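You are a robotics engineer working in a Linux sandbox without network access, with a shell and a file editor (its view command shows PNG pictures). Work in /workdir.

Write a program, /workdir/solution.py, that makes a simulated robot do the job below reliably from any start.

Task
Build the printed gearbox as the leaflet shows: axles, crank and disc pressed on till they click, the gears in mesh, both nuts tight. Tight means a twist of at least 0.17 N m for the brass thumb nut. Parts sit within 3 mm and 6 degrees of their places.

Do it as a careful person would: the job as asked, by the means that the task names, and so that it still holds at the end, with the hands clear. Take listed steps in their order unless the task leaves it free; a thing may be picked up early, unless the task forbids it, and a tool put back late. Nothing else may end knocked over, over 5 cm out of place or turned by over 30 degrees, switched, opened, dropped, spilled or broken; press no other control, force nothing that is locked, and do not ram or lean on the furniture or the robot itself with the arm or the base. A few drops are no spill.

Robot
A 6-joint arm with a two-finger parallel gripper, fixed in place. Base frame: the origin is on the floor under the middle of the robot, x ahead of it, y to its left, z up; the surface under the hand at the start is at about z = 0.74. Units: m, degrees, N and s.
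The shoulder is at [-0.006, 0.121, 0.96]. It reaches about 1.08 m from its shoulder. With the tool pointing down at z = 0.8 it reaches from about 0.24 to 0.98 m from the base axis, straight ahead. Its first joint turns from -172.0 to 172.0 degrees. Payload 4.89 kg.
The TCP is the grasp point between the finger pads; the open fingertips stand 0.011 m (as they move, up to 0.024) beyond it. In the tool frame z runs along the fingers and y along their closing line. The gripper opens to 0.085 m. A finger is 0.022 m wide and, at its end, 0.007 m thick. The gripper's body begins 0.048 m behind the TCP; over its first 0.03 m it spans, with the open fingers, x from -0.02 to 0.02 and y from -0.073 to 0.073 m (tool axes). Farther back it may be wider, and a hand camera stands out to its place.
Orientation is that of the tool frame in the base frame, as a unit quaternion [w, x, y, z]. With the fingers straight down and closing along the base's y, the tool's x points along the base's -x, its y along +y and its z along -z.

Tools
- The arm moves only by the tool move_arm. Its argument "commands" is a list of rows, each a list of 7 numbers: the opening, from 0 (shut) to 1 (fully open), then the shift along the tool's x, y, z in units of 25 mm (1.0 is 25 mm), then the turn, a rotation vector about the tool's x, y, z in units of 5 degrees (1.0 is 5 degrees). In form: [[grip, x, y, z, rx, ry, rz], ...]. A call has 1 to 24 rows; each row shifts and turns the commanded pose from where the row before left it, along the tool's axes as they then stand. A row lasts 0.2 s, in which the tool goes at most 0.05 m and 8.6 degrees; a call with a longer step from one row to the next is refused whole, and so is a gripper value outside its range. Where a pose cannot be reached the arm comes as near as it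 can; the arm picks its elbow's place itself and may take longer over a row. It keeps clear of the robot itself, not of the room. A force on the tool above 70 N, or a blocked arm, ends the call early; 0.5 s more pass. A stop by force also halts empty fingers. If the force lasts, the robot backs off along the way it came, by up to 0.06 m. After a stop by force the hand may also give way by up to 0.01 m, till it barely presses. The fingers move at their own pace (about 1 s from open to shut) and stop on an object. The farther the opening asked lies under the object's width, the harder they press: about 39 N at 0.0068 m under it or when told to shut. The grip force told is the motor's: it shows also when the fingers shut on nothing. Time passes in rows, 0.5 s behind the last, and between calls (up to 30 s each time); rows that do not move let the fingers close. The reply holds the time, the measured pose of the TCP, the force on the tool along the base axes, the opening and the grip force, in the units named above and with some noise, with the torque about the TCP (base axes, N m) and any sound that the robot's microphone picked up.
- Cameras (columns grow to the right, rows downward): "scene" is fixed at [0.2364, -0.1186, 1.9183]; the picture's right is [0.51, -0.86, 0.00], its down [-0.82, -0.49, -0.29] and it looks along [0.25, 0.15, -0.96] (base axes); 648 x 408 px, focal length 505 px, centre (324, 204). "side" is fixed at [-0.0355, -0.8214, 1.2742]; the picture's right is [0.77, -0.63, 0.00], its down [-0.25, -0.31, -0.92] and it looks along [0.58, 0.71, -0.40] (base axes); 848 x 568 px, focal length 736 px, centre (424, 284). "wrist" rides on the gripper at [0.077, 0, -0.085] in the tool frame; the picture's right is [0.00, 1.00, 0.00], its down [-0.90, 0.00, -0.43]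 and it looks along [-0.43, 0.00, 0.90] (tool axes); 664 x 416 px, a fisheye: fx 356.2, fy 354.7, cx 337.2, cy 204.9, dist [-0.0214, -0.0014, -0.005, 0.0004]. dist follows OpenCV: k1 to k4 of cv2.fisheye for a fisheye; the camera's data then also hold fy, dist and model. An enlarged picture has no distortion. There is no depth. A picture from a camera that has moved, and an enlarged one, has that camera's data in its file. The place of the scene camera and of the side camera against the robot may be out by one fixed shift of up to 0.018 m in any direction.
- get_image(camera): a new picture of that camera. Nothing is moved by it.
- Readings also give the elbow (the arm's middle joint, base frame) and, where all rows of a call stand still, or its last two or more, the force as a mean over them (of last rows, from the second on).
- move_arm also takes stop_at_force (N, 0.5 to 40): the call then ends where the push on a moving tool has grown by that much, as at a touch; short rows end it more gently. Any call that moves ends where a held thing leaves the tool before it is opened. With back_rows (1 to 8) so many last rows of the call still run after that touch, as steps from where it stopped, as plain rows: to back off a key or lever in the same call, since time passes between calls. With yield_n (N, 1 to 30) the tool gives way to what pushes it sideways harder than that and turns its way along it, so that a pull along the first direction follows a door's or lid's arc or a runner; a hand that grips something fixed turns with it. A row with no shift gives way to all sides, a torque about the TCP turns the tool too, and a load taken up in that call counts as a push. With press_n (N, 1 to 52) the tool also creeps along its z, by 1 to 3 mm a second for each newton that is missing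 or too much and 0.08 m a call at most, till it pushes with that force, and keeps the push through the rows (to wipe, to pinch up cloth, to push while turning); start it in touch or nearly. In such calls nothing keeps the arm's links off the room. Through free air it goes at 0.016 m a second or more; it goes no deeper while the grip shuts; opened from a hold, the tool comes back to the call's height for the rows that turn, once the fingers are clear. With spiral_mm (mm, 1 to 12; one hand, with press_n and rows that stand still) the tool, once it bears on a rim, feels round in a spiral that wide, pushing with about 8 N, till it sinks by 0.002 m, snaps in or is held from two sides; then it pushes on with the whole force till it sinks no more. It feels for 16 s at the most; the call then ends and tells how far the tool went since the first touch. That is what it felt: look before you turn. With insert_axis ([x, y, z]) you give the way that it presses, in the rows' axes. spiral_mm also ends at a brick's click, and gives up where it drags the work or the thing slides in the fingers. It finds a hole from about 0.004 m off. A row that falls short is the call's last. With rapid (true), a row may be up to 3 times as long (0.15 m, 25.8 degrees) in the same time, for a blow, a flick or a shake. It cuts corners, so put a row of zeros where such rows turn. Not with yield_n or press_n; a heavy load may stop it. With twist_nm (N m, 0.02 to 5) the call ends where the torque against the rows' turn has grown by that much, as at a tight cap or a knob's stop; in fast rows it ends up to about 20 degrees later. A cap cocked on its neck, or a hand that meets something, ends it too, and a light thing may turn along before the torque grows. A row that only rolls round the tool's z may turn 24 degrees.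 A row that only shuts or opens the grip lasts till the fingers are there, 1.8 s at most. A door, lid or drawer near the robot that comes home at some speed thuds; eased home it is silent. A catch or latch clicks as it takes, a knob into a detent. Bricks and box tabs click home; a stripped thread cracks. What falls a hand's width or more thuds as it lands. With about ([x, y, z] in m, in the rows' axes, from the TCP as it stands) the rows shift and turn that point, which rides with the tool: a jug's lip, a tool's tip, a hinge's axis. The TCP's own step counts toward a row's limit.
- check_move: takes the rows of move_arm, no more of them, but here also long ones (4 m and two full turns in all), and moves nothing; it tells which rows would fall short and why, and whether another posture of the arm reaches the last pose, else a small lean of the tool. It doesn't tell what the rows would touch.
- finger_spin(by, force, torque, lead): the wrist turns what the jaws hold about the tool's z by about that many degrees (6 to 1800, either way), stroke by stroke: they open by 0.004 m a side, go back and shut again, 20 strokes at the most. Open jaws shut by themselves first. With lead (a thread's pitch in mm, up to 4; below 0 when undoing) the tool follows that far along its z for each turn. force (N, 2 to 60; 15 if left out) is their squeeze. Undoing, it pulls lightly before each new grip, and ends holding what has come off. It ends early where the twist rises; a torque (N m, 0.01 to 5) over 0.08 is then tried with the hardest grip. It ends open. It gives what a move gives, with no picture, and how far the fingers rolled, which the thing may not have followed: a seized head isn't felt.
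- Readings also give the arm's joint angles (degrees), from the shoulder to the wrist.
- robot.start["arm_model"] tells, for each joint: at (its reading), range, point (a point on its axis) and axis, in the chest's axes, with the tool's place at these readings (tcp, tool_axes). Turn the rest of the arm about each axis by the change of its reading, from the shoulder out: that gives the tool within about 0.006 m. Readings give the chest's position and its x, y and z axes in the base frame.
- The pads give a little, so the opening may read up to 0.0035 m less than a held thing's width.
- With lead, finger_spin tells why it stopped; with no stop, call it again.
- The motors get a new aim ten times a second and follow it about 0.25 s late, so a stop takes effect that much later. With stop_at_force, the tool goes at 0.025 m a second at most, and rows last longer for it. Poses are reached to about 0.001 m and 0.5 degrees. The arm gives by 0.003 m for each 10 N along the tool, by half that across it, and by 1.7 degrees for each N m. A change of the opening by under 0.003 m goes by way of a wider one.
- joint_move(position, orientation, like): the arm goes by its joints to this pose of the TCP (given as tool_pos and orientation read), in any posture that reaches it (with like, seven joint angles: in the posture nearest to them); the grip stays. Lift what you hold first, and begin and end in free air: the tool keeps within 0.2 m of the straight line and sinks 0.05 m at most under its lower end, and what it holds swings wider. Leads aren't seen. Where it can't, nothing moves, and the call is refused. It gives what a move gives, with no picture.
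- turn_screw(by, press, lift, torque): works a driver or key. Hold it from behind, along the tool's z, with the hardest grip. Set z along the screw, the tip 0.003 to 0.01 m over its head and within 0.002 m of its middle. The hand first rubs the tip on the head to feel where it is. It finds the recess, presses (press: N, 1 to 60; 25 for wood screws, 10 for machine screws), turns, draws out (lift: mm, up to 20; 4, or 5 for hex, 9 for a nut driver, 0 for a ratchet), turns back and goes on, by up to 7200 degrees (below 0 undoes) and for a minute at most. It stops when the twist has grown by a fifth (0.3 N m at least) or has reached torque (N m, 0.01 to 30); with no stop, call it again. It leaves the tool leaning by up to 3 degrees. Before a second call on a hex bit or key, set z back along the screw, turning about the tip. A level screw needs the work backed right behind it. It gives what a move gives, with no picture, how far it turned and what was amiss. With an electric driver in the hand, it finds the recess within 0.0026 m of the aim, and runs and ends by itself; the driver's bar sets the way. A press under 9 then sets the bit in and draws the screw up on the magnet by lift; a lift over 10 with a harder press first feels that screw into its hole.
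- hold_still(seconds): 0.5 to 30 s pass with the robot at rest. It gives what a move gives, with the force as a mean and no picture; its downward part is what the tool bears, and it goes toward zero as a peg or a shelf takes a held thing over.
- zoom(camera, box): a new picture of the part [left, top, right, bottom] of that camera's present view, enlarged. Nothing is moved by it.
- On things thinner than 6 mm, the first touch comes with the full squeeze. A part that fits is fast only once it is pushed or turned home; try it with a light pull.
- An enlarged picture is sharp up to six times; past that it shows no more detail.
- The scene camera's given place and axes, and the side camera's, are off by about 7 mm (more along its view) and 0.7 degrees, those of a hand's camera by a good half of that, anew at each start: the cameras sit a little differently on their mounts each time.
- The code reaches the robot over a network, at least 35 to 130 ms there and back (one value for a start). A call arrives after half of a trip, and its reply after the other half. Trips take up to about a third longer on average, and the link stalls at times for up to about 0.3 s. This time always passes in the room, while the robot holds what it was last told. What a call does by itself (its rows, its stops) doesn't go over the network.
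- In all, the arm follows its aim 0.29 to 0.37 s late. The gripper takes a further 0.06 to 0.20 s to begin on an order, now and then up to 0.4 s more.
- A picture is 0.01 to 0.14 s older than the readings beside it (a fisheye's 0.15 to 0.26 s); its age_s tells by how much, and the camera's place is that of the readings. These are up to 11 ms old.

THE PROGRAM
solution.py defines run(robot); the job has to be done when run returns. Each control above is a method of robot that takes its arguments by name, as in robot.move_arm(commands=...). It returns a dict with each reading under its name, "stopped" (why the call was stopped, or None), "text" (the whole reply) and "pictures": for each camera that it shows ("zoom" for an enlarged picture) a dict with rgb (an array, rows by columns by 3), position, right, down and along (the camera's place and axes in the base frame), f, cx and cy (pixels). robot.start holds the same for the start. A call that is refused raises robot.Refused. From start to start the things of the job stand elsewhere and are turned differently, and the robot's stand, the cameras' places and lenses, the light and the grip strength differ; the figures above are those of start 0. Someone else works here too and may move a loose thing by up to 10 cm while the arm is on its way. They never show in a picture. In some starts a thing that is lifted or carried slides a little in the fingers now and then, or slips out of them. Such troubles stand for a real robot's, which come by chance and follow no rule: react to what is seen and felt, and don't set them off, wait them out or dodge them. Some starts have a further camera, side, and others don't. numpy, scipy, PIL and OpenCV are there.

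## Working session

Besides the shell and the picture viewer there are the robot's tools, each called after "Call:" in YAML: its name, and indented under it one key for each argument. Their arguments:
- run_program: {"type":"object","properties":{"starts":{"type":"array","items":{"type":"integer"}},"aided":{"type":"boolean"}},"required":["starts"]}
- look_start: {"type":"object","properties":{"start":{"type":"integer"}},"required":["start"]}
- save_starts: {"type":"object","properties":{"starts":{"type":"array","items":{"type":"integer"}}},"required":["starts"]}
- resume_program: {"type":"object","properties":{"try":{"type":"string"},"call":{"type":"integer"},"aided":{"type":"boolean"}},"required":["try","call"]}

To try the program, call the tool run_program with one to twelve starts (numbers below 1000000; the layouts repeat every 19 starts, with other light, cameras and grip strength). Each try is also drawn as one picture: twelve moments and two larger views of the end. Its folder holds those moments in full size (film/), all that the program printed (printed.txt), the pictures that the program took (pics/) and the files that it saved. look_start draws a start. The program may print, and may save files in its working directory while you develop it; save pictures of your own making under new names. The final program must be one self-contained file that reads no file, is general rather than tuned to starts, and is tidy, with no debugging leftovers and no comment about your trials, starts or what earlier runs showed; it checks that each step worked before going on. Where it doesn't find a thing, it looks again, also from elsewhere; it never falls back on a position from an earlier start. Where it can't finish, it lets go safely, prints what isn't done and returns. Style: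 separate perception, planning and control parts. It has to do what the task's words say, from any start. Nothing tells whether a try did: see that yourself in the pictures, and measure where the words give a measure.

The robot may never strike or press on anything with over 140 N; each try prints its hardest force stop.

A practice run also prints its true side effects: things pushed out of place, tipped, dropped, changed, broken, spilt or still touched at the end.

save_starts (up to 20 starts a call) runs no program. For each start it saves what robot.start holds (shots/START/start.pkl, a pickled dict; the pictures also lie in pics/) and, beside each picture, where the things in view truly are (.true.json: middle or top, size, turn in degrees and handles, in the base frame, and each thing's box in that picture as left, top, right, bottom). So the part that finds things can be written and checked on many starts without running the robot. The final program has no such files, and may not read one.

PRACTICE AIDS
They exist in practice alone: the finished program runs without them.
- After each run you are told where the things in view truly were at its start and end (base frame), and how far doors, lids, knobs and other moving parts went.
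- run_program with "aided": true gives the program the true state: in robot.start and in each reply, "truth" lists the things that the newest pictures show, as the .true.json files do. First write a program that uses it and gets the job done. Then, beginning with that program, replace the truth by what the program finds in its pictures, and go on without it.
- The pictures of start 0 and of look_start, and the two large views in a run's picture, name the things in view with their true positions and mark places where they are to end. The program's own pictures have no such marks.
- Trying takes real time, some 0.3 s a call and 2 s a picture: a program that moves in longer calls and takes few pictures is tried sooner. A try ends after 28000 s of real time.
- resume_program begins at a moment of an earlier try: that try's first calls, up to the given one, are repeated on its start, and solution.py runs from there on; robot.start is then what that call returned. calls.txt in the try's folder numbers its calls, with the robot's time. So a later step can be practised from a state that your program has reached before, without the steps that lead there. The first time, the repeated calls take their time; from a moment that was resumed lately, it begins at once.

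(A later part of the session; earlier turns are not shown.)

```bash
cd /workdir && cat src/e_arm.py src/e_plan.py
```

```text
# ======================================================================== planning

def hand_axes(yaw, pitch=0.0):
    """Tool axes that point down, leaning by `pitch` about the closing line; the camera looks towards `yaw`."""
    return rotation(UP * yaw) @ np.diag([-1.0, 1.0, -1.0]) @ rotation((0, pitch, 0))


@dataclass
class Posture:
    swivel: float       # the first joint
    roll: float         # the last joint
    stretch: float      # the share of its full length that the arm spans
    reach: float        # the distance of the wrist from the first joint's axis
    skew: float         # how far the tool leans out of the arm's plane
    wrist: np.ndarray   # the middles of the three wrist joints

    def possible(self, slack=0.0):
        return (0.185 - 0.005 * slack < self.stretch < 0.982 + 0.006 * slack and self.reach > 0.2 and abs(self.roll) < 170 + 2 * slack
                and abs(self.swivel) < 165 and abs(self.skew) < 60)


class Kinematics:
    """Closed-form postures of the arm, with the elbow up as it starts."""

    def __init__(self, start):
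        model = start["arm_model"]
        points, side = np.array(model["point"]), np.array(model["axis"][1])
        self.origin = points[0] + start["chest position"]
        offsets = (points - points[0]) @ side
        flat = points - offsets[:, None] * side
        self.upper_arm, self.forearm = length(flat[3] - flat[1]), length(flat[4] - flat[3])
        self.offset, self.wrist_width = offsets[6], offsets[6] - offsets[4]
        self.wrist_length, self.hand_length = length(flat[6] - flat[5]) / np.sqrt(2), length(model["tcp"] - points[6])
        self.hand_length += self.wrist_length

    def posture(self, pose):
        along = pose[:3, 2]
        outer = pose[:3, 3] - along * self.hand_length
        away = outer - self.origin
        swivel = heading(away) - np.degrees(np.arcsin(min(1.0, self.offset / (length(away[:2]) + 1e-9))))
        side = direction(swivel + 90)
        link = np.cross(side, along)
        link /= length(link) + 1e-9
        middle = outer + link * self.wrist_length
        roll = np.degrees(np.arctan2(np.cross(link, pose[:3, 0]) @ along, link @ pose[:3, 0]))
        inner = middle - side * self.wrist_width
        stretch = length(middle - side * self.offset - self.origin) / (self.upper_arm + self.forearm)
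        skew = np.degrees(np.arcsin(side @ along))
        return Posture(swivel, roll, stretch, length(away[:2]), skew, np.array([outer, middle, inner]))

    def blend(self, start, goal, step=45 * MM):
        """Poses on the way to the goal: round the first joint, with the last one turning evenly within its range."""
        first, last = self.posture(start), self.posture(goal)
        spin = (last.swivel - last.roll) - (first.swivel - first.roll)
        lean = rotation_vector((rotation(UP * spin) @ start[:3, :3]).T @ goal[:3, :3])
        ends = np.array([(heading(away), length(away[:2]), away[2]) for away in np.array([start, goal])[:, :3, 3] - self.origin])

        def between(share):
            angle, radius, z = ends[0] + (ends[1] - ends[0]) * share
            pose = frame(self.origin + direction(angle) * radius + UP * z,
                         axes=rotation(UP * spin * share) @ start[:3, :3] @ rotation(lean * share))
            return pose @ frame(yaw=first.roll + (last.roll - first.roll) * share - self.posture(pose).roll)

        count = 1
        while True:
            poses = [between(share) for share in np.linspace(0, 1, count + 1)]
            steps = [inverse(before) @ after for before, after in zip(poses, poses[1:])]
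            excess = max(max(length(one[:3, 3]) / step, length(rotation_vector(one)) / 8) for one in steps)
            if excess <= 1.001:
                return poses[1:]
            count = int(np.ceil(count * excess))

    def drawn_in(self, pose, by=0.0):
        """The pose brought nearer to the robot by at least so much, and till it is within reach."""
        inward = -direction(heading(pose[:3, 3] - self.origin))
        pose = shifted(pose, inward * np.clip(self.posture(pose).reach - 0.35, 0, by))
        while self.posture(pose).stretch > 0.982 and self.posture(pose).reach > 0.35:
            pose = shifted(pose, inward * 5 * MM)
        return pose


class Space:
    """The things that the hand has to keep clear of."""

    def __init__(self, kinematics, table, things):
        self.kinematics, self.table, self.things = kinematics, table, things
        self.points = np.vstack([thing.cloud for thing in things] + [np.zeros((0, 3))])

    def keep_near(self, point, reach):
        self.points = self.points[length(self.points - point) < reach]

    def room(self, pose, gap, load=None, above=-np.inf):
        """The least distance of the hand, the wrist and a load from the table and from what stands `above` a level."""
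        hand, wrist = hand_model(round(gap / MM)), self.kinematics.posture(pose).wrist
        points = self.points[self.points[:, 2] > above]
        local = apply(inverse(pose), points)
        near = local[(abs(local[:, :2]) < (0.13, 0.11)).all(1) & (local[:, 2] < 0.05) & (local[:, 2] > -0.22)]
        high = points[points[:, 2] > wrist[:, 2].min() - 0.09]
        gaps = [hand.distance(near), HOUSING.distance(near) - 3 * MM, length(high[:, None] - wrist).ravel() - 0.07]
        if above < self.table:
            corners = apply(pose, np.vstack([hand.corners, HOUSING.corners]))
            gaps += [corners[:, 2] - self.table, wrist[:, 2] - 0.07 - self.table]
        if load is not None:
            near = local[length(local - load.middle) < load.model.radius + load.model.height + 0.02]
            gaps.append(load.model.distance(apply(inverse(load.pose), near)))
        return np.concatenate(gaps + [[0.03]]).min()

    def level_to_pass(self, start, goal, width):
        """The top of the highest thing, the leaflet aside, near the way between two poses."""
        track = np.array([pose[:2, 3] for pose in [start, *self.kinematics.blend(start, goal)]])
        tops = [self.table]
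        for thing in self.things:
            if thing.model is not LEAFLET and length(track - thing.middle[:2]).min() < thing.model.radius + width:
                tops.append(thing.cloud[:, 2].max())
        return max(tops)

    def route(self, start, goal, gap, load=None):
        """Poses that lead to the goal, if possible up, over everything and down; None if there is no clear way."""
        corners = hand_model(round(gap / MM)).corners
        if load is not None:
            corners = np.vstack([corners, load.cloud])
        level = self.level_to_pass(start, goal, 0.12 if load is None else 0.08 + load.model.radius) + 0.02
        given = min(self.room(start, gap, load), self.room(goal, gap, load)) - MM

        def raised(pose, extra, inward):
            lack = level + extra - apply(pose, corners)[:, 2].min()
            return self.kinematics.drawn_in(shifted(pose, UP * max(0, lack)), inward)

        def legs(stops, step):
            return [self.kinematics.blend(here, there, step) for here, there in zip(stops, stops[1:]) if not np.allclose(here, there)]

        detours = ((0, 0), (0.04, 0), (0, 0.1), (0.05, 0.2), (0.1, 0.3), (0.1, 0.5), (-0.1, 0.1))
        for least, rises, sinks, (extra, inward) in product((8 * MM, 3 * MM), (True, False), (True, False), detours):
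            stops = [start, raised(start, extra, 0) if rises else start, raised(start, extra, inward),
                     raised(goal, extra, inward), raised(goal, extra, 0) if sinks else goal, goal]
            if all(self.kinematics.posture(pose).possible(slack=2) and self.room(pose, gap, load) > min(least, given)
                   for leg in legs(stops, 15 * MM) for pose in leg):
                return [pose for leg in legs(stops, 45 * MM) for pose in (*leg, leg[-1])]
        return None

    def lookout(self, target, distance, yaw, pitch=0.0, roll=0.0, bearing=25.0):
        """The pose from which the camera has the target at a distance, `bearing` degrees off the tool's z."""
        axes = hand_axes(yaw, pitch) @ rotation((roll, 0, 0))
        sight = rotation((0, -bearing, 0)) @ UP * distance
        return frame(target - axes @ (CAMERA_ON_TOOL[:3, 3] + sight), axes=axes)

    def free(self, pose, gap=WIDEST):
        return self.kinematics.posture(pose).possible() and self.room(pose, gap) > 20 * MM

    def viewpoints(self, target, distance, yaw, bearing=25.0, blockers=()):
        """Free poses with a clear sight of the target, those nearest to the wish first."""
        choices = product((1, 1.25, 1.55, 2), range(-180, 180, 20), (0, -10, 10, -20, 20, -30, 30))
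        for far, turn, pitch in sorted(choices, key=lambda c: c[0] * 3 + abs(c[1]) / 60 + abs(c[2]) / 14):
            pose = self.lookout(target, distance * far, yaw + turn, pitch, bearing=bearing)
            eye = apply(pose, CAMERA_ON_TOOL[:3, 3])
            if self.free(pose) and not any(thing.hides(target[None], eye)[0] for thing in blockers):
                yield pose


@dataclass
class Hold:
    """Where the pads bear on a part (mm): their distance, the stretch of its axis, and the level of the fingertips."""
    width: float
    zone: tuple
    level: float
    yaws: tuple = tuple(range(0, 360, 15))
    x: float = 0


BY_SMALL_WHEEL, BY_BIG_WHEEL = Hold(27.4, (9, 18), 10, tuple(range(15, 360, 30))), Hold(56, (0, 9), -2)
HOLDS = {AXLE: [Hold(8, (10, 70), 45)], SHORT: [Hold(18, (0, 9), 1.5)], MEDIUM: [Hold(18, (0, 18), 4)],
         LONG: [Hold(18, (0, 27), 13)], PILLAR: [Hold(18, (0, 46), 30)], NUT: [Hold(24.6, (0, 11.5), 2)],
         PINION: [Hold(17.8, (18, 66), 46)], RED: [Hold(17.8, (9, 39), 20), BY_BIG_WHEEL],
         BLUE: [BY_SMALL_WHEEL, BY_BIG_WHEEL], GREEN: [BY_SMALL_WHEEL, BY_BIG_WHEEL],
         BAR: [Hold(30, (0, 8), -2, (0, 180))], DISC: [Hold(52, (15, 24), 12)],
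         CRANK: [Hold(26, (0, 15), 2, (0, 180)), Hold(12, (21, 40), 24, x=33.2)]}


@dataclass
class Step:
    """A part's place (mm): along the base, the height of its foot over the deck, and the height at which it enters."""
    model: Model
    x: float
    seat: float
    entry: float = 56
    loose: float = 0    # how far above its seat it comes to rest before it is pressed or screwed home
    clicks: bool = False

    @property
    def place(self):
        return np.array([self.x, 0, DECK + self.seat]) * MM

    def __str__(self):
        return f"the {self.model.name} at x = {self.x:.0f} mm"


STEPS = [*(Step(AXLE, x, -14, 0, 2, True) for x in AXLE_X),
         Step(SHORT, AXLE_X[1], 0), Step(MEDIUM, AXLE_X[2], 0), Step(LONG, AXLE_X[3], 0),
         Step(PINION, AXLE_X[0], 0), Step(BLUE, AXLE_X[1], 9), Step(GREEN, AXLE_X[2], 18), Step(RED, AXLE_X[3], 27),
         Step(PILLAR, -STUD, 0, 68), Step(PILLAR, STUD, 0, 68), Step(MEDIUM, AXLE_X[1], 27), Step(SHORT, AXLE_X[2], 36),
         Step(BAR, 0, 46, 68), Step(NUT, -STUD, 54, 68, 6), Step(NUT, STUD, 54, 68, 6),
         Step(CRANK, AXLE_X[0], 55, 66, 5, True), Step(DISC, AXLE_X[3], 55, 66, 5, True)]
DRIVEN_BY = {BLUE: PINION, GREEN: BLUE, RED: GREEN}
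TOOTH = 360 / 26
HOVER = 80 * MM    # the height over the deck at which a part is lined up


@dataclass
class Grip:
    pose: np.ndarray
    width: float
    opening: float
    direct: bool    # whether the part can go to its place without being set down first


def upright_pitch(held):
    """The lean of the tool at which the part in the hand stands upright."""
    return float(np.degrees(np.arctan2(held.pose[0, 2], -held.pose[2, 2])))


def lowest(pose, gap):
    """The height of the lowest point of the hand, with a margin for the camera."""
    return min(apply(pose, hand_model(round(gap / MM)).corners)[:, 2].min(), apply(pose, HOUSING.corners)[:, 2].min() - 4 * MM)


def setting(held, width):
    """How best to set a part down: the cost, the tool's lean, and its height over the table."""
    options = []
    for tip in range(-120, 121, 5):
        pitch = upright_pitch(held) + tip
        if abs(pitch) < 66:
            pose = frame(axes=hand_axes(0, pitch))
            part, hand = -apply(pose, held.cloud)[:, 2].min(), 1.2 * MM - lowest(pose, width)
            options.append((abs(tip) / 8 + max(0, hand - part) / (2 * MM) + max(0, abs(pitch) - 50) / 10, pitch, max(part, hand)))
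    return min(options, default=(np.inf, 0, 0))


class Planner:
    """Chooses grips, and the poses of the hand at a part's place, from what is known of the bench."""

    def __init__(self, kinematics, bench):
        self.kinematics, self.bench = kinematics, bench

    def space(self, *extra, without=None):
        loose = [part for part in self.bench.loose if part is not without]
        return Space(self.kinematics, self.bench.table, [*self.bench.fixed, *loose, *extra])

    def reaches(self, pose, rise, slack=0):
        return all(self.kinematics.posture(shifted(pose, UP * z)).possible(slack) for z in (0, rise))

    def wanted_yaw(self, model):
        """The turn that a part should have on the base, and the period after which it is as good again."""
        if model in DRIVEN_BY:
            driver = next(part for part in self.bench.fitted if part.model is DRIVEN_BY[model])
            return TOOTH / 2 - driver.yaw * 12 / 26, TOOTH
        return 0, model.period if model in (BAR, CRANK) else 0

    def seated(self, held, step, yaw):
        """The pose of the tool, turned about so, at which the part in the hand is in its place."""
        base, (wanted, period) = self.bench.base, self.wanted_yaw(step.model)
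        pose = frame(axes=hand_axes(yaw, upright_pitch(held)))
        if period:
            pose = frame(yaw=wrap(base.yaw + wanted - held.at(pose @ held.pose).yaw, period)) @ pose
        return shifted(pose, apply(base.pose, step.place) - apply(pose, held.position))

    def seating(self, held, width, step, slack=0):
        """The best such pose, with the fingers across the base if they can be; None if there is none."""
        space, options = self.space(), []
        for turn in sorted(range(0, 360, 15), key=lambda turn: abs(wrap(turn, 180))):
            pose = self.seated(held, step, self.bench.base.yaw + turn)
            roll = abs(self.kinematics.posture(pose).roll)
            if self.reaches(pose, HOVER - step.seat * MM, slack) and roll < (140 if step.model is NUT else 163) + 4 * slack:
                floor = pose[2, 3] - fingertip(width) - 12 * MM
                room = min(space.room(pose, gap, above=floor) for gap in (width, width + 10 * MM))
                if room > -slack * MM and lowest(pose, width) > self.bench.table + 10 * MM:
                    options.append((abs(wrap(turn, 180)) / 30 + roll / 180 + max(0, 1 - room / (3 * MM)), len(options), pose))
            if options and min(options)[0] < abs(wrap(turn, 180)) / 30:
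                break
        return min(options)[2] if options else None

    def pushing(self, point, height):
        """Poses of the shut hand, straight above a point, from which it can press on it."""
        space = self.space()
        for turn in sorted(range(0, 360, 15), key=lambda turn: abs(wrap(turn - 90, 180))):
            pose = frame(point + UP * fingertip(0), axes=hand_axes(self.bench.base.yaw + turn))
            if self.reaches(pose, height) and space.room(pose, 0, above=point[2] + MM) > 2 * MM:
                yield shifted(pose, UP * height)

    def parking(self, held, width, near):
        """A pose of the tool that sets the part down on a free spot within easy reach; None if there is none."""
        _, pitch, height = setting(held, width)
        space, origin = self.space(), self.kinematics.origin
        runs = [np.arange(low + 0.1, high - 0.1, 0.02) for low, high in BENCH_TOP]
        spots = [self.bench.support(apply(self.bench.pose, (x, y, 0))) for x, y in product(*runs)]
        spots = [spot for spot in spots if 0.42 < length((spot - origin)[:2]) < 0.75]
        for spot in sorted(spots, key=lambda spot: length(spot - near)):
            others = space.points[space.points[:, 2] > spot[2] + MM]
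            if spot[2] > self.bench.table + 10 * MM or length((others - spot)[:, :2]).min() < held.model.radius + 0.04:
                continue
            for turn in sorted(range(-180, 180, 30), key=abs):
                pose = frame(UP * (spot[2] + height), axes=hand_axes(heading(spot - origin) + turn, pitch))
                pose = shifted(pose, (spot - apply(pose, held.middle)) * [1, 1, 0])
                if self.reaches(pose, 0.08) and space.room(pose, width + 20 * MM, above=spot[2] + MM) > 12 * MM:
                    return pose
        return None

    def grip_options(self, part):
        """Ways to take a part with their costs, the cheapest first: hold, yaw, lean, shift across, lift and spare opening."""
        axis, options = part.pose[:3, 2], []
        for rank, hold in enumerate(HOLDS[part.model]):
            yaws = part.yaw + np.array(hold.yaws) if abs(axis[2]) > 0.96 else heading(axis) + np.array([0, 180])
            for yaw, pitch in product(yaws, (0, *(side * lean for lean in (8, 16, 24, 32, 40, 45, 50, 60) for side in (-1, 1)))):
                askew = np.degrees(np.arccos(np.clip(-hand_axes(yaw, pitch)[:, 2] @ axis, -1, 1)))
                cost = 3 * rank + askew / 10 + max(0, abs(pitch) - 45) / 5 + (2 if pitch else 0)
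                options += [(cost + abs(shift) / 5 + lift / 4 + (14 - spare) / 8, hold, yaw, pitch, shift * MM, lift * MM, spare * MM)
                            for shift, lift, spare in product((0, -4, 4, -8, 8), (0, 2, 4.5, 8), (14, 7))]
        return sorted(options, key=lambda option: option[0])

    def grip(self, part, step):
        """The best grip on a part for a step; None if there is none."""
        ground = self.bench.support(part.middle)[2]
        around, itself = self.space(without=part), Space(self.kinematics, ground, [part])
        around.keep_near(part.middle, 0.4)
        best, least = None, np.inf
        for cost, hold, yaw, pitch, shift, lift, spare in self.grip_options(part):
            if cost >= least:
                break
            width, axes = hold.width * MM, hand_axes(yaw, pitch)
            first, last = max(hold.level, hold.zone[0]), hold.zone[1]
            pinch = apply(part.pose, np.array([hold.x, 0, (first + last) / 2]) * MM)
            pose = frame(pinch + axes @ (shift, 0, ((first + last) / 2 - hold.level) * MM - fingertip(width)), axes=axes)
            pose = shifted(pose, UP * (lift + max(0, ground + 1.2 * MM - lowest(pose, width))))
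            held = part.at(inverse(pose) @ part.pose)
            line = apply(held.pose, [(hold.x * MM, 0, z * MM) for z in np.arange(hold.zone[0] + 0.5, hold.zone[1])])
            contact = ((abs(line[:, 0]) < 9.5 * MM) & (line[:, 2] < fingertip(width)) & (line[:, 2] > -0.015)).sum()
            cost += 2 * max(0, 1 - contact / (last - first))
            if contact < 3 or cost >= least or not self.reaches(pose, part.model.height + 0.02):
                continue
            room = min(around.room(pose, gap, above=ground + MM) for gap in (width + spare, width + 2 * MM))
            cost += max(0, 7 - room / MM) / 2 + abs(self.kinematics.posture(pose).roll) / 400
            if room < 0.6 * MM or cost >= least or itself.room(pose, width + 3 * MM, above=ground) < 0.2 * MM:
                continue
            way_out = min(around.room(shifted(pose, UP * z), width + spare) for z in (0.03, 0.06, 0.09))
            cost += np.clip(10 - way_out / MM, 0, 12) / 2
            plain = hold is HOLDS[part.model][0] and abs(upright_pitch(held)) < 3 and not (shift and part.model is NUT)
            direct = (plain or part.model in (AXLE, BAR)) and self.seating(held, width, step) is not None
            if not direct:
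                cost += np.inf if part.model is AXLE else 3 + setting(held, width)[0]
            if cost < least:
                best, least = Grip(pose, width, width + spare, direct), cost
        return best
```

```bash
cd /workdir && cat src/f_ctl.py src/g_scout.py
```

```text
# ======================================================================== control

GIVE = 0.3 * MM    # how far the arm gives along the tool for each newton


class Arm:
    """The robot's calls in terms of poses."""

    def __init__(self, robot):
        self.robot = robot
        self.kinematics = Kinematics(robot.start)
        self.lens = robot.start["pictures"].get("wrist") or robot.get_image(camera="wrist")["pictures"]["wrist"]
        self.bias = apply(View(self.lens).stated, inverse(CAMERA_ON_TOOL)[:3, 3]) - robot.start["tool_pos"]
        self.mount = np.eye(4)
        self.held = None        # the part in the hand, in the tool's frame
        self.clicked = False    # whether a click was heard since this was last cleared
        self.read(robot.start)
        self.lose_track()
        self.opening = min(self.gap, WIDEST)

    @property
    def load(self):
        return self.held.at(self.pose @ self.held.pose)

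    def read(self, reply):
        w, x, y, z = reply["orientation"]
        self.pose = frame(reply["tool_pos"] + self.bias, axes=Rotation.from_quat([x, y, z, w]).as_matrix())
        self.gap, self.squeeze = reply["finger_gap"], reply["finger_force"]
        self.force, self.reply = np.array(reply["ft_force"]), reply
        self.clicked = self.clicked or bool(re.search("heard:.*(snap|click)", reply["text"]))
        return reply

    def follow(self, poses, still=1, **options):
        """Runs through the poses; tells whether the arm got through without a stop."""
        grip = float(np.clip(self.opening / WIDEST, 0, 1))
        poses = [*poses] + [poses[-1] if poses else self.aim] * still
        for first in range(0, len(poses), 24):
            path = [self.aim, *poses[first:first + 24]]
            steps = [inverse(before) @ after for before, after in zip(path, path[1:])]
            rows = [[grip, *(step[:3, 3] / 0.025).tolist(), *(rotation_vector(step) / 5).tolist()] for step in steps]
            stopped = self.read(self.robot.move_arm(commands=rows, **options))["stopped"]
            self.track(path, stopped, "press_n" in options)
            if stopped:
                return False
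        return True

    def track(self, path, stopped, pressed):
        """Keeps up with the commanded pose, from which the next rows will start."""
        here = self.pose[:3, 3]
        strides = length(np.diff([pose[:3, 3] for pose in path], axis=0))
        self.aim = path[-1]
        self.doubt += (0.003 * strides.sum()) ** 2
        if stopped and "on the row's line" in stopped:
            row = min(int(re.search(r"row (\d+)", stopped).group(1)), len(path) - 1)
            before, line = path[row - 1], path[row][:3, 3] - path[row - 1][:3, 3]
            self.aim = shifted(before, line * ((here - before[:3, 3]) @ line) / (line @ line + 1e-12))
        elif stopped or "out of reach" in self.reply["text"]:
            self.lose_track()
        elif pressed:
            self.aim = shifted(self.aim, UP * (here[2] - self.aim[2, 3] - self.force[2] * GIVE))
            self.doubt += (0.5 * MM) ** 2
        elif strides.sum() > 2 * MM and length(self.force) < 2:
            scatter = (0.5 * MM if strides.max() < 6 * MM else 1.4 * MM) ** 2
            gain = self.doubt / (self.doubt + scatter)
            self.aim = shifted(self.aim, gain * (here - self.aim[:3, 3]))
            self.aim = turned(self.aim, 0.3 * rotation_vector(self.pose @ inverse(self.aim)), self.aim[:3, 3])
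            self.doubt *= 1 - gain

    def lose_track(self):
        self.aim, self.doubt = self.pose, MM ** 2

    def move(self, goal, step=45 * MM, **options):
        return self.follow(self.kinematics.blend(self.aim, goal, step), **options)

    def shift(self, offset, **options):
        return self.move(shifted(self.aim, offset), **options)

    def set_fingers(self, opening, **options):
        self.opening = opening
        self.follow([], **options)

    def spin(self, **options):
        """Spins what is between the fingers, and tells whether the twist rose."""
        stopped = self.read(self.robot.finger_spin(**options))["stopped"]
        self.opening = self.gap
        self.lose_track()
        return "twist" in (stopped or "")

    def view(self, centre=None, radius=0.0):
        """A picture from the hand camera: all that it sees, or an enlarged part around a point."""
        if centre is None:
            picture = self.robot.get_image(camera="wrist")["pictures"]["wrist"]
        else:
            whole = View(self.lens)
            whole.stated = self.pose @ CAMERA_ON_TOOL
            whole.remount(self.mount)
            half = np.clip(radius / whole.pixel(centre), 56, whole.size[1] / 2)
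            middle = np.clip(whole.project(centre), half, whole.size - half)
            box = np.r_[middle - half, middle + half].round().astype(int).tolist()
            picture = self.robot.zoom(camera="wrist", box=box)["pictures"]["zoom"]
        view = View(picture, self.mount)
        self.pose = view.stated @ inverse(CAMERA_ON_TOOL)
        view.blockers.append(Thing(hand_model(round(self.gap / MM)), self.pose))
        return view


class Mishap(Exception):
    """Something went amiss that another attempt may mend."""


SURVEY = [(-0.36, 0.67), (-0.12, 0.67), (0.12, 0.67), (0.02, 0.26), (-0.12, 0.26), (-0.36, 0.26),
          (-0.36, -0.15), (-0.12, -0.15), (0.12, -0.15)]
#              aside, distance, turn, pitch, roll, bearing
CALIBRATION = [(0, 0.27, 0, -15, 0, 25), (0, 0.27, 0, 30, 0, 20), (0, 0.2, 0, 0, 0, 15), (0.12, 0.33, 0, 0, 0, 15),
               (-0.12, 0.33, 0, 0, 0, 15), (0, 0.27, 80, 15, 20, 15), (0, 0.22, 140, 0, 0, 15),
               (0, 0.27, -80, 15, -20, 15), (0, 0.36, -130, 10, 0, 15)]


class Scout:
    """Takes the hand about the bench, and keeps up with what stands where."""

    def __init__(self, arm):
        self.arm = arm
        self.bench = Bench(self.glimpse())
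        self.planner = Planner(arm.kinematics, self.bench)

    def glimpse(self):
        """The bench's frame from any camera; the arm swings aside till one of them shows it."""
        arm, pictures = self.arm, self.arm.robot.start["pictures"]
        for swing in (0, -45, 45, -90, 90, None):
            for picture in pictures.values():
                pose = find_bench(View(picture), TABLE)
                if pose is not None:
                    return pose
            if swing is not None:
                arm.move(frame(direction(swing) * 0.5 + UP * (TABLE + 0.42), axes=hand_axes(swing)), still=2)
                pictures = {name: arm.robot.get_image(camera=name)["pictures"][name] for name in pictures}
        raise Mishap("no camera shows the bridge bar")

    def outward(self, point):
        return heading(point - self.arm.kinematics.origin)

    def travel(self, goals, space=None):
        """Goes to the first of the goals to which there is a clear way, and tells whether there was one."""
        arm, space = self.arm, space or self.planner.space()
        for goal in islice(goals, 10):
            route = space.route(arm.aim, goal, arm.gap, arm.held)
            if route is not None:
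                if not arm.follow(route, still=2) or length(arm.pose[:3, 3] - goal[:3, 3]) > 8 * MM:
                    raise Mishap("the hand was stopped on its way")
                return True
        return False

    def masked(self, view, *things):
        """The view behind some things and the part in the hand."""
        return view.behind([*things, self.arm.load] if self.arm.held else things)

    def scan(self, wishes, distance, *doubtful):
        """Whole pictures of some points, each from about a given side."""
        space = self.planner.space(*doubtful)
        return [self.masked(self.arm.view()) for target, yaw in wishes
                if self.travel(space.viewpoints(target, distance, yaw, 15), space)]

    def survey(self, *doubtful, turn=0):
        bench = self.bench.pose
        return self.scan([(apply(bench, (x, y, 0)), heading(bench[:3, 0]) + turn) for x, y in SURVEY], 0.37, *doubtful)

    def scan_around(self, point):
        return self.scan([(point, self.outward(point) + turn) for turn in (0, 70, -70)], 0.33)

    def explore(self):
        """Finds the fixtures, the base, the error of the camera's mount and the parts."""
        bench = self.bench
        for turn in (0, 40, -40):
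            doubtful = [bench.leaflet.at(shifted(bench.leaflet.pose, bench.pose[:3, :3] @ (-0.02, y, 0))) for y in (-0.11, 0.09)]
            views = self.survey(*doubtful, turn=turn)
            bench.find_fixtures(views)
            if self.calibrate(find_base([view.behind([bench.leaflet]) for view in views], bench.pose)):
                break
        else:
            raise Mishap("the base was not found")
        for view in views:
            view.remount(self.arm.mount)
        bench.find_fixtures(views)
        bench.find_parts(views)

    def calibrate(self, base):
        """Finds the camera's mount from pictures of the base, and tells whether they agree."""
        bench, deck, views = self.bench, base.position + UP * DECK * MM, []
        space, yaw = Space(self.arm.kinematics, bench.table + 0.075, [bench.leaflet]), self.outward(deck)
        for aside, distance, turn, *lean in CALIBRATION:
            pose = space.lookout(deck + direction(yaw + 90) * aside, distance, yaw + turn, *lean)
            if space.free(pose) and self.travel([pose], space):
                views.append(self.arm.view(deck, 0.13))
        if len(views) < 4:
            return False
        mount, base = calibrate(views, base)
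        if base.match > 0.6:
            self.arm.mount, bench.base, bench.pose[2, 3] = mount, base, base.position[2]
        return base.match > 0.6

    def seek(self, model, near):
        """Looks for a kind of part around a point, and then all over the bench."""
        bench = self.bench
        for look in (lambda: self.scan_around(bench.support(near)), self.survey, lambda: self.survey(turn=50)):
            if sum(part.model is model for part in bench.loose) < bench.needed[model]:
                bench.find_parts(look())

    def close_up(self, part, turn=0):
        """An enlarged picture of a loose part with nothing before it."""
        space = self.planner.space()
        others = [thing for thing in space.things if thing is not part]
        if not self.travel(space.viewpoints(part.middle, 0.2, self.outward(part.middle) + turn, 20, others), space):
            raise Mishap(f"there is no way to look at the {part.model.name}")
        return self.arm.view(part.middle, max(part.model.radius, part.model.height / 2) + 0.025).behind(self.bench.fixed)

    def examine(self, part):
        """A loose part as it looks from close by, or None if it is gone; the bench is brought up to date."""
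        bench, views = self.bench, []
        tip = min((0, *part.model.tips), key=lambda tip: abs(tip - tilt(part.pose)))
        ground = np.r_[part.cloud[:, :2].mean(0), part.cloud[:, 2].min()]
        for turn in (0, 70):
            views.append(self.close_up(part, turn))
            fit = fit_part(views, part.model, tip, ground)
            if fit.match > 0.55 and not tip or fit.match < 0.2:
                break
        bench.loose.remove(part)
        if fit.match < LIKELY:
            self.seek(part.model, part.middle)
            return None
        whole = self.arm.view().behind(bench.fixed)
        near = [other for other in bench.loose if length(other.middle - fit.middle) < 0.2 and whole.shows(other.cloud).mean() > 0.8]
        bench.loose.append(fit)
        for other in near:
            if other in bench.loose and refit([whole], other).match < 0.22:
                bench.loose.remove(other)
                self.seek(other.model, other.middle)
        return fit if fit in bench.loose else None

    def seek_base(self):
        bench = self.bench
        base = find_base([view.behind([bench.leaflet]) for view in self.scan_around(bench.base.position)], bench.pose)
        bench.base = base.at(frame(np.r_[base.position[:2], bench.table], base.yaw))

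    def on_pin(self, step):
        """The part of a step on its pin, or None if it does not show there from any of three sides."""
        bench, place = self.bench, apply(self.bench.base.pose, step.place)
        for turn in (None, 90, -90):
            if turn is not None:
                self.travel(self.planner.space().viewpoints(place, 0.22, bench.base.yaw + turn, 30))
            view = self.arm.view(place, 0.09)
            bench.follow_base(view.behind([Thing(step.model, bench.base.pose @ frame(step.place))]))
            part = fit_on_pin(view.behind(bench.fixed), step.model, bench.base, step.place, (step.entry - step.seat) * MM)
            if part.match > 0.5:
                return part
        return None
```

```bash
cd /workdir && cat src/h_build.py; cat tail_dev.py; cat mk.py ed.py tr.sh
```

```text
class Builder:
    """Fetches the parts and fits them, checking each one before the next."""

    def __init__(self, arm, scout):
        self.arm, self.scout, self.bench, self.planner = arm, scout, scout.bench, scout.planner
        self.width = 0.0        # of the part in the hand, between the pads
        self.slid = 0.0         # how far that part was seen to slide in the fingers
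        self.entered = False    # whether the part of this step may be on its pin
        self.last_seen = self.bench.base.position

    # ---------------------------------------------------------------- taking a part

    def choose(self, step):
        """A loose part for the step, seen from close by, and a grip on it."""
        awkward = []
        for _ in range(6):
            if not any(part.model is step.model for part in self.bench.loose):
                self.scout.seek(step.model, self.last_seen)
            parts = [part for part in self.bench.loose if part.model is step.model and part not in awkward]
            if not parts:
                break
            part = self.scout.examine(min(parts, key=lambda part: (part.match < 0.5, length(part.middle - self.bench.base.middle))))
            if part is not None:
                grip = self.planner.grip(part, step)
                if grip is not None:
                    return part, grip
                awkward.append(part)
        raise Mishap(f"no {step.model.name} " + ("can be gripped" if awkward else "was found"))

    def grasp(self, part, grip):
        """Comes down on a part, shuts the fingers, and sees how it sits in them."""
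        arm, radius = self.arm, max(part.model.radius, 0.03) + 0.01
        rise = UP * (part.cloud[:, 2].max() + 8 * MM - lowest(grip.pose, grip.width))
        arm.set_fingers(grip.opening)
        if not self.scout.travel([shifted(grip.pose, rise)]):
            raise Mishap(f"there is no way to the {part.model.name}")
        self.last_seen = part.middle
        seen = refit([arm.view(part.middle, radius).behind(self.bench.fixed)], part)
        if seen.match < 0.3:
            raise Mishap(f"the {part.model.name} is no longer there")
        if not arm.move(shifted(grip.pose, seen.middle - part.middle), step=5 * MM, stop_at_force=8):
            raise Mishap(f"the fingers met something at the {part.model.name}")
        arm.set_fingers(0, still=2)
        if abs(arm.gap + 0.5 * MM - grip.width) > 3 * MM:
            arm.set_fingers(grip.opening)
            raise Mishap(f"the fingers did not shut on the {part.model.name}")
        view = arm.view(part.middle, radius).behind(self.bench.fixed)
        across = (grip.pose[:3, 3] - part.position) @ grip.pose[:3, 1]
        centred = shifted(seen.pose, arm.pose[:3, 1] * ((arm.pose[:3, 3] - seen.position) @ arm.pose[:3, 1] - across))
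        held = refit([view], seen.at(centred), 2 * MM)
        arm.held, self.width, self.slid = held.at(inverse(arm.pose) @ held.pose), grip.width, 0.0
        self.bench.loose = [other for other in self.bench.loose if other is not part]

    def lift(self, height):
        arm = self.arm
        arm.move(arm.kinematics.drawn_in(shifted(arm.aim, UP * height)), step=10 * MM)
        self.check_hold()

    def check_hold(self):
        if self.arm.gap < self.width - 5 * MM:
            raise Mishap(f"the {self.arm.held.model.name} slipped out of the fingers")

    def look_at_hold(self, view):
        arm = self.arm
        load = fit_in_hand(view, arm.load, arm.pose)
        self.slid += length(load.middle - arm.load.middle)
        arm.held = load.at(inverse(arm.pose) @ load.pose)

    def let_go(self, clear_of):
        """Opens the fingers and takes them up above a height."""
        arm = self.arm
        arm.held = None
        arm.set_fingers(min(self.width + 10 * MM, WIDEST), still=2)
        self.rise(clear_of)

    def rise(self, level):
        arm = self.arm
        bottom = min(lowest(arm.aim, arm.gap), arm.load.cloud[:, 2].min() if arm.held else np.inf)
        arm.move(arm.kinematics.drawn_in(shifted(arm.aim, UP * max(0.0, level - bottom))), step=15 * MM)
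        if not arm.held:
            arm.set_fingers(WIDEST, still=2)

    def park(self):
        """Sets the part in the hand down on a free spot."""
        arm = self.arm
        for height in (0.03, None):
            pose = self.planner.parking(arm.held, self.width, self.last_seen)
            if pose is None or not self.scout.travel([shifted(pose, UP * (height or 0.012))]):
                raise Mishap(f"there is no place to set the {arm.held.model.name} down")
            self.check_hold()
            if height:
                self.look_at_hold(arm.view(arm.load.middle, 0.06))
        arm.move(shifted(pose, -UP * (MM + self.slid)), step=2 * MM, stop_at_force=4)
        load = arm.load
        tip = min((0, *load.model.tips), key=lambda tip: abs(tip - tilt(load.pose)))
        part = resting(load.model, tip, heading(load.pose[:3, 2]) if tip else load.yaw, self.bench.support(load.cloud.mean(0)))
        part.match, self.last_seen = LIKELY, part.middle
        self.let_go(load.cloud[:, 2].max() + 0.02)
        self.bench.loose.append(part)

    def fetch(self, step):
        """Takes a part for the step, setting it down and taking it anew where the first grip will not do."""
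        for _ in range(4):
            part, grip = self.choose(step)
            self.grasp(part, grip)
            self.lift(0.03)
            if grip.direct:
                return
            self.park()
        raise Mishap(f"the {step.model.name} could not be taken upright")

    # ---------------------------------------------------------------- fitting it

    def hand_yaw(self):
        return heading(self.arm.aim[:3, 1]) - 90

    def height(self, step):
        """How far the part in the hand is above its place."""
        return self.arm.load.position[2] - apply(self.bench.base.pose, step.place)[2]

    def line_up(self, step):
        """Brings the part just over its pin or hole, as the pictures show the two."""
        arm, planner = self.arm, self.planner
        for _ in range(3):
            seated = planner.seating(arm.held, self.width, step, slack=2)
            if seated is None or not self.scout.travel([shifted(seated, UP * (HOVER - step.seat * MM))]):
                self.park()
                raise Mishap("there is no way to its place with this grip")
            self.last_seen = arm.load.middle
            if self.sight(step) < 3 * MM:
                break
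        else:
            raise Mishap("it could not be lined up")
        if step.model is AXLE:
            self.sink(step, 12 * MM, 15 * MM)
            self.sight(step)
        for _ in range(3):
            self.sink(step, 7 * MM, 3 * MM)
            self.sink(step, 3.5 * MM, 2 * MM)
            if self.offset(step) < 0.6 * MM:
                break

    def sink(self, step, over, stride):
        seated = self.planner.seated(self.arm.held, step, self.hand_yaw())
        self.arm.move(shifted(seated, UP * ((step.entry - step.seat) * MM + over + self.slid)), step=stride)
        self.check_hold()

    def offset(self, step):
        return length((self.arm.load.position - apply(self.bench.base.pose, step.place))[:2])

    def sight(self, step):
        """Sees the part and the base anew, and tells how far the part is out of line."""
        self.check_hold()
        view = self.arm.view(self.arm.load.position, 0.07)
        self.look_at_hold(view)
        if not self.bench.follow_base(self.scout.masked(view)):
            self.scout.seek_base()
            return np.inf
        return self.offset(step) + tilt(self.arm.load.pose) * MM / 2

    def downward(self):
        """What tells a pressing call which way is down."""
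        down = -self.arm.aim[2, :3]
        return {} if down[2] > 0.9995 else {"insert_axis": down.tolist()}

    def lower(self, step):
        """Slides the part down its pin till it bears; where it catches on the way, it is eased on."""
        arm = self.arm
        self.entered = True
        enough = (step.loose + 3.5) * MM
        for attempt in range(6):
            before = self.height(step)
            arm.shift(-UP * (before + 4 * MM + self.slid), step=2.5 * MM, stop_at_force=5 if step.model is NUT else 9)
            self.check_hold()
            if self.height(step) < enough:
                return
            if step.model in DRIVEN_BY and self.height(step) < 13 * MM:
                arm.shift(UP * (arm.force[2] * GIVE + 3 * MM), step=3 * MM)
                arm.move(turned(arm.aim, UP * TOOTH * 0.3, arm.load.position))
            elif attempt > 1 and before - self.height(step) < MM:
                break
            else:
                arm.follow([], still=2, press_n=5 if step.model is NUT else 8, spiral_mm=3, **self.downward())
                self.check_hold()
        raise Mishap(f"it stuck {self.height(step) / MM:.0f} mm above its place")

    def ease(self):
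        self.arm.shift(UP * max(0.0, self.arm.force[2] - 1) * GIVE)

    def fasten(self, step):
        """Presses or screws the part home if it needs that, and takes the hand off it."""
        arm = self.arm
        if step.clicks:
            arm.follow([], still=4, press_n=0.5 * arm.squeeze, **self.downward())
        self.ease()
        if step.model is NUT:
            self.tighten()
        self.let_go(self.bench.table + (DECK + max(step.seat + step.model.height / MM, 68) + 25) * MM)
        if step.clicks and not arm.clicked:
            self.push_home(step)

    def push_home(self, step):
        """Presses on a part with the shut fingertips till it clicks."""
        arm, part = self.arm, self.scout.on_pin(step)
        if part is None:
            raise Mishap("it does not show on its pin")
        face = apply(part.pose, UP * max(solid.high for solid in part.model.solids if solid.distance(np.zeros(2)) < 0))
        arm.set_fingers(0, still=2)
        poses = self.planner.pushing(face, 0.03)
        if not self.scout.travel(poses):
            raise Mishap("there is no way to press on it")
        arm.shift(-UP * 0.035, step=3 * MM, stop_at_force=5)
        for force in (15, 25, 35, 45):
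            if not arm.clicked:
                arm.follow([], still=4, press_n=force)
        self.rise(face[2] + 0.05)
        if not arm.clicked:
            raise Mishap("it did not click")

    def tighten(self):
        """Runs the nut down till it is tight, and tries it."""
        arm = self.arm
        arm.held = None
        for _ in range(7):
            twisted = arm.spin(by=1800, lead=1.0, torque=0.25)
            if arm.gap < self.width:
                raise Mishap("it came off its stud")
            if twisted:
                arm.set_fingers(0, still=2)
                if not arm.move(turned(arm.aim, -UP * 16, arm.aim[:3, 3]), twist_nm=0.2):
                    return
        raise Mishap("it did not come tight")

    def inspect(self, step):
        """Checks by a picture that the part is in its place, and enters it as fitted."""
        part = self.scout.on_pin(step)
        if part is None:
            self.entered = False
            raise Mishap("it does not show in its place")
        local = inverse(self.bench.base.pose) @ part.pose
        if local[2, 3] - step.place[2] > 2.5 * MM:
            raise Mishap(f"it sits {(local[2, 3] - step.place[2]) / MM:.0f} mm too high")
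        self.bench.fitted.append(Thing(step.model, frame(step.place, heading(local[:3, 0]))))

    def bring(self, step):
        """Gets a part into the hand, on its pin or just over it."""
        if not self.arm.held and self.entered:
            part = self.scout.on_pin(step)
            grip = part and self.planner.grip(part, step)
            if grip:
                self.grasp(part, grip)
                return
        self.entered = self.arm.clicked = False
        if not self.arm.held:
            self.fetch(step)
        self.line_up(step)

    def withdraw(self):
        """After a mishap: takes the hand up, with the part if it still has it."""
        arm = self.arm
        if arm.held and arm.gap < self.width - 5 * MM:
            self.last_seen, arm.held = arm.load.middle, None
            self.entered = self.entered or self.bench.base.distance(self.last_seen - UP * (self.last_seen[2] - self.bench.table))[0] < 0
        elif not arm.held and arm.opening < arm.gap:
            arm.set_fingers(min(arm.gap + 10 * MM, WIDEST), still=2)
        self.rise(self.bench.table + DECK * MM + HOVER)

    def carry_out(self, step):
        """Does a step, mending what goes amiss; tells whether it is done."""
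        self.entered = False
        for _ in range(8):
            try:
                self.bring(step)
                self.lower(step)
                self.fasten(step)
                self.inspect(step)
                return True
            except Mishap as mishap:
                print(f"{step}: {mishap}")
                self.withdraw()
        return False

    def finish(self):
        """Leaves the hand empty, open and well above the work."""
        if self.arm.held:
            self.park()
        self.rise(self.bench.table + 0.2)


def run(robot):
    arm, done = Arm(robot), 0
    try:
        scout = Scout(arm)
        scout.explore()
        builder = Builder(arm, scout)
        while done < len(STEPS) and builder.carry_out(STEPS[done]):
            done += 1
        builder.finish()
    except (Mishap, robot.Refused) as trouble:
        print(f"Stopped: {trouble}")
    print("Not done: " + ", ".join(map(str, STEPS[done:])) if done < len(STEPS) else "The gearbox is built.")


# ---- development logging
import pickle as _pk, time as _time, traceback as _tb, builtins as _bi
np.set_printoptions(suppress=True, linewidth=220, precision=4)
_out = open('trace.txt', 'w'); _pics = []; _S = {}
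def _log(*a):
    _bi.print(f"{_S.get('t', 0):7.1f}", *a, file=_out, flush=True)
def print(*a):
    _bi.print(f"{_S.get('t', 0):.0f}", *a); _log('!!', *a)
def _fmt(t):
    if t is None: return 'None'
    return f"{t.model.name} {(t.position * 1000).round(1)} yaw {t.yaw:.1f} tilt {tilt(t.pose):.1f} m {t.match:.2f}"
_read = Arm.read
def _read2(self, reply):
    _read(self, reply); _S['t'] = reply['time']; _S['arm'] = self
    extra = [l for l in reply['text'].split('\n') if l and not l.startswith(('time', 'tool_pos', 'orientation', 'ft_force', 'moment', 'finger_', 'joint', 'elbow', 'chest', 'stopped', 'mean force', 'truth'))]
    import sys
    f = sys._getframe(1); names = []
    while f and len(names) < 3:
        if f.f_code.co_name not in ('follow', 'move', 'shift', '_w', '<listcomp>', '<lambda>'): names.append(f.f_code.co_name)
        f = f.f_back
    h = ''
    if self.held is not None and 'bench' in _S: h = 'held@' + str((apply(inverse(_S['bench'].base.pose), self.load.position) * 1000 - [0, 0, DECK]).round(1))
    _log('  ', '<'.join(names[:2]), (self.pose[:3, 3] * 1000).round(1), h, 'F', reply['ft_force'], 'Mz', reply['moment'][2], 'gap', reply['finger_gap'], reply['finger_force'], str(extra)[:200] if extra else '', (reply['stopped'] or '')[:130])
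    return reply
Arm.read = _read2
_view = Arm.view
def _view2(self, centre=None, radius=0.0):
    import sys
    v = _view(self, centre, radius); f = sys._getframe(1); names = []
    while f and len(names) < 2:
        if f.f_code.co_name not in ('view', '_w', '<listcomp>', '<lambda>'): names.append(f.f_code.co_name)
        f = f.f_back
    v.entry = dict(n=len(_pics), t=_S['t'], tag='<'.join(names), step=_S.get('step'), jpg=cv2.imencode('.jpg', v.rgb, [1, 96, cv2.IMWRITE_JPEG_SAMPLING_FACTOR, cv2.IMWRITE_JPEG_SAMPLING_FACTOR_444])[1], stated=v.stated, focal=v.focal, centre=v.centre, dist=v.fisheye, gap=self.gap, mount=self.mount, things=[],
                   blockers=[(b.model.name, b.pose) for b in (_S['bench'].fixed if 'bench' in _S and _S['bench'].base else [])], held=self.held and (self.held.model.name, self.held.pose))
    _pics.append(v.entry); _log('   pic', v.entry['n'], v.entry['tag']); _S['view'] = v
    return v
Arm.view = _view2
def _note(t):
    if t is not None and 'view' in _S: _S['view'].entry['things'].append((t.model.name, t.pose, t.match))
def _wrap(owner, name, after):
    old = getattr(owner, name) if owner else globals()[name]
    def _w(*a, **k):
        t0 = _time.process_time(); r = old(*a, **k); after(r, _time.process_time() - t0, *a); return r
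    if owner: setattr(owner, name, _w)
    else: globals()[name] = _w
def _a(r, dt, views, model, tip, point):
    if views[-1].fisheye is None: _note(r); _log(' fit', _fmt(r))
_wrap(None, 'fit_part', _a)
def _a(r, dt, views, part, *a):
    _note(r)
    if views[0].fisheye is None or r.match < 0.4: _log(' refit', _fmt(r), 'moved', ((r.position - part.position) * 1000).round(1))
_wrap(None, 'refit', _a)
def _a(r, dt, view, part, tool):
    _note(r); d = (inverse(tool) @ r.pose)[:3, 3] - (inverse(tool) @ part.pose)[:3, 3]
    _log(' in hand', r.model.name, 'SLID' if length(d) > .0007 else '', 'moved', (d * 1000).round(1), 'tilt %.1f m %.2f (was %.2f)' % (tilt(r.pose), r.match, part.match))
_wrap(None, 'fit_in_hand', _a)
def _a(r, dt, view, model, base, place, span):
    _note(r); _log(' on pin', model.name, ((apply(inverse(base.pose), r.position) - place) * 1000).round(1), 'yaw %.1f m %.2f' % (wrap(r.yaw - base.yaw), r.match))
_wrap(None, 'fit_on_pin', _a)
def _a(r, dt, self, view): _note(self.base); _log(' base', r, _fmt(self.base))
_wrap(Bench, 'follow_base', _a)
def _a(r, dt, self, base): _S['bench'] = self.bench; _log('calibrated', r, (self.arm.mount[:3, 3] * 1000).round(1), self.bench.base and _fmt(self.bench.base))
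_wrap(Scout, 'calibrate', _a)
def _a(r, dt, self, views): _log('parts %.0fs' % dt, '; '.join(f"{p.model.name} {(p.position[:2] * 1000).round()} {p.match:.2f}" + (' t%d' % tilt(p.pose) if tilt(p.pose) > 5 else '') for p in self.loose))
_wrap(Bench, 'find_parts', _a)
def _a(r, dt, self, part, step): _log(' grip %.0fs' % dt, r and f"pitch {180 - tilt(r.pose):.0f} yaw {heading(r.pose[:3, 1]) - 90:.0f} held {((inverse(r.pose) @ part.pose)[:3, 3] * 1000).round(1)} w {r.width:.3f} o {r.opening:.3f} direct {r.direct}")
_wrap(Planner, 'grip', _a)
_carry = Builder.carry_out
def _carry2(self, step):
    _S['step'] = STEPS.index(step); _log('=====', _S['step'], step); return _carry(self, step)
Builder.carry_out = _carry2
_run = run
def run(robot):
    try: _run(robot)
    except Exception: print(_tb.format_exc()[-1500:])
    b = _S.get('bench')
    _pk.dump(dict(pics=_pics, bench=b and dict(pose=b.pose, leaflet=b.leaflet.pose, trays=[t.pose for t in b.trays])), open('log.pkl', 'wb')); _out.close()
import sys,glob
s=''.join(open(f).read() for f in sorted(glob.glob('/workdir/src/*.py')))
for f in sys.argv[1:]: s+=open(f).read()
compile(s,'solution.py','exec'); open('/workdir/solution.py','w').write(s); print(s.count('\n'),'lines')
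def sub(p,*pairs):
    p='/workdir/'+p; s=open(p).read()
    for a,b in pairs:
        assert s.count(a)==1,(p,a,s.count(a)); s=s.replace(a,b)
    open(p,'w').write(s)
def between(p,a,b,new):
    p='/workdir/'+p; s=open(p).read(); i=s.index(a); j=s.index(b,i) if b else len(s); open(p,'w').write(s[:i]+new+s[j:])
#!/bin/bash
# tr.sh run from to
awk -v a=$2 -v b=$3 '$1+0>=a && $1+0<=b' runs/$1/trace.txt | sed -E 's/stopped in row//; s/the force on the tool changed by as much as was asked.*/FORCE/; s/it sank and bears again.*(\[.the tool went)/SANK \1/; s/the tool went since the first touch//; s/ +/ /g; s/<carry_out//' | cut -c1-${4:-200}
```

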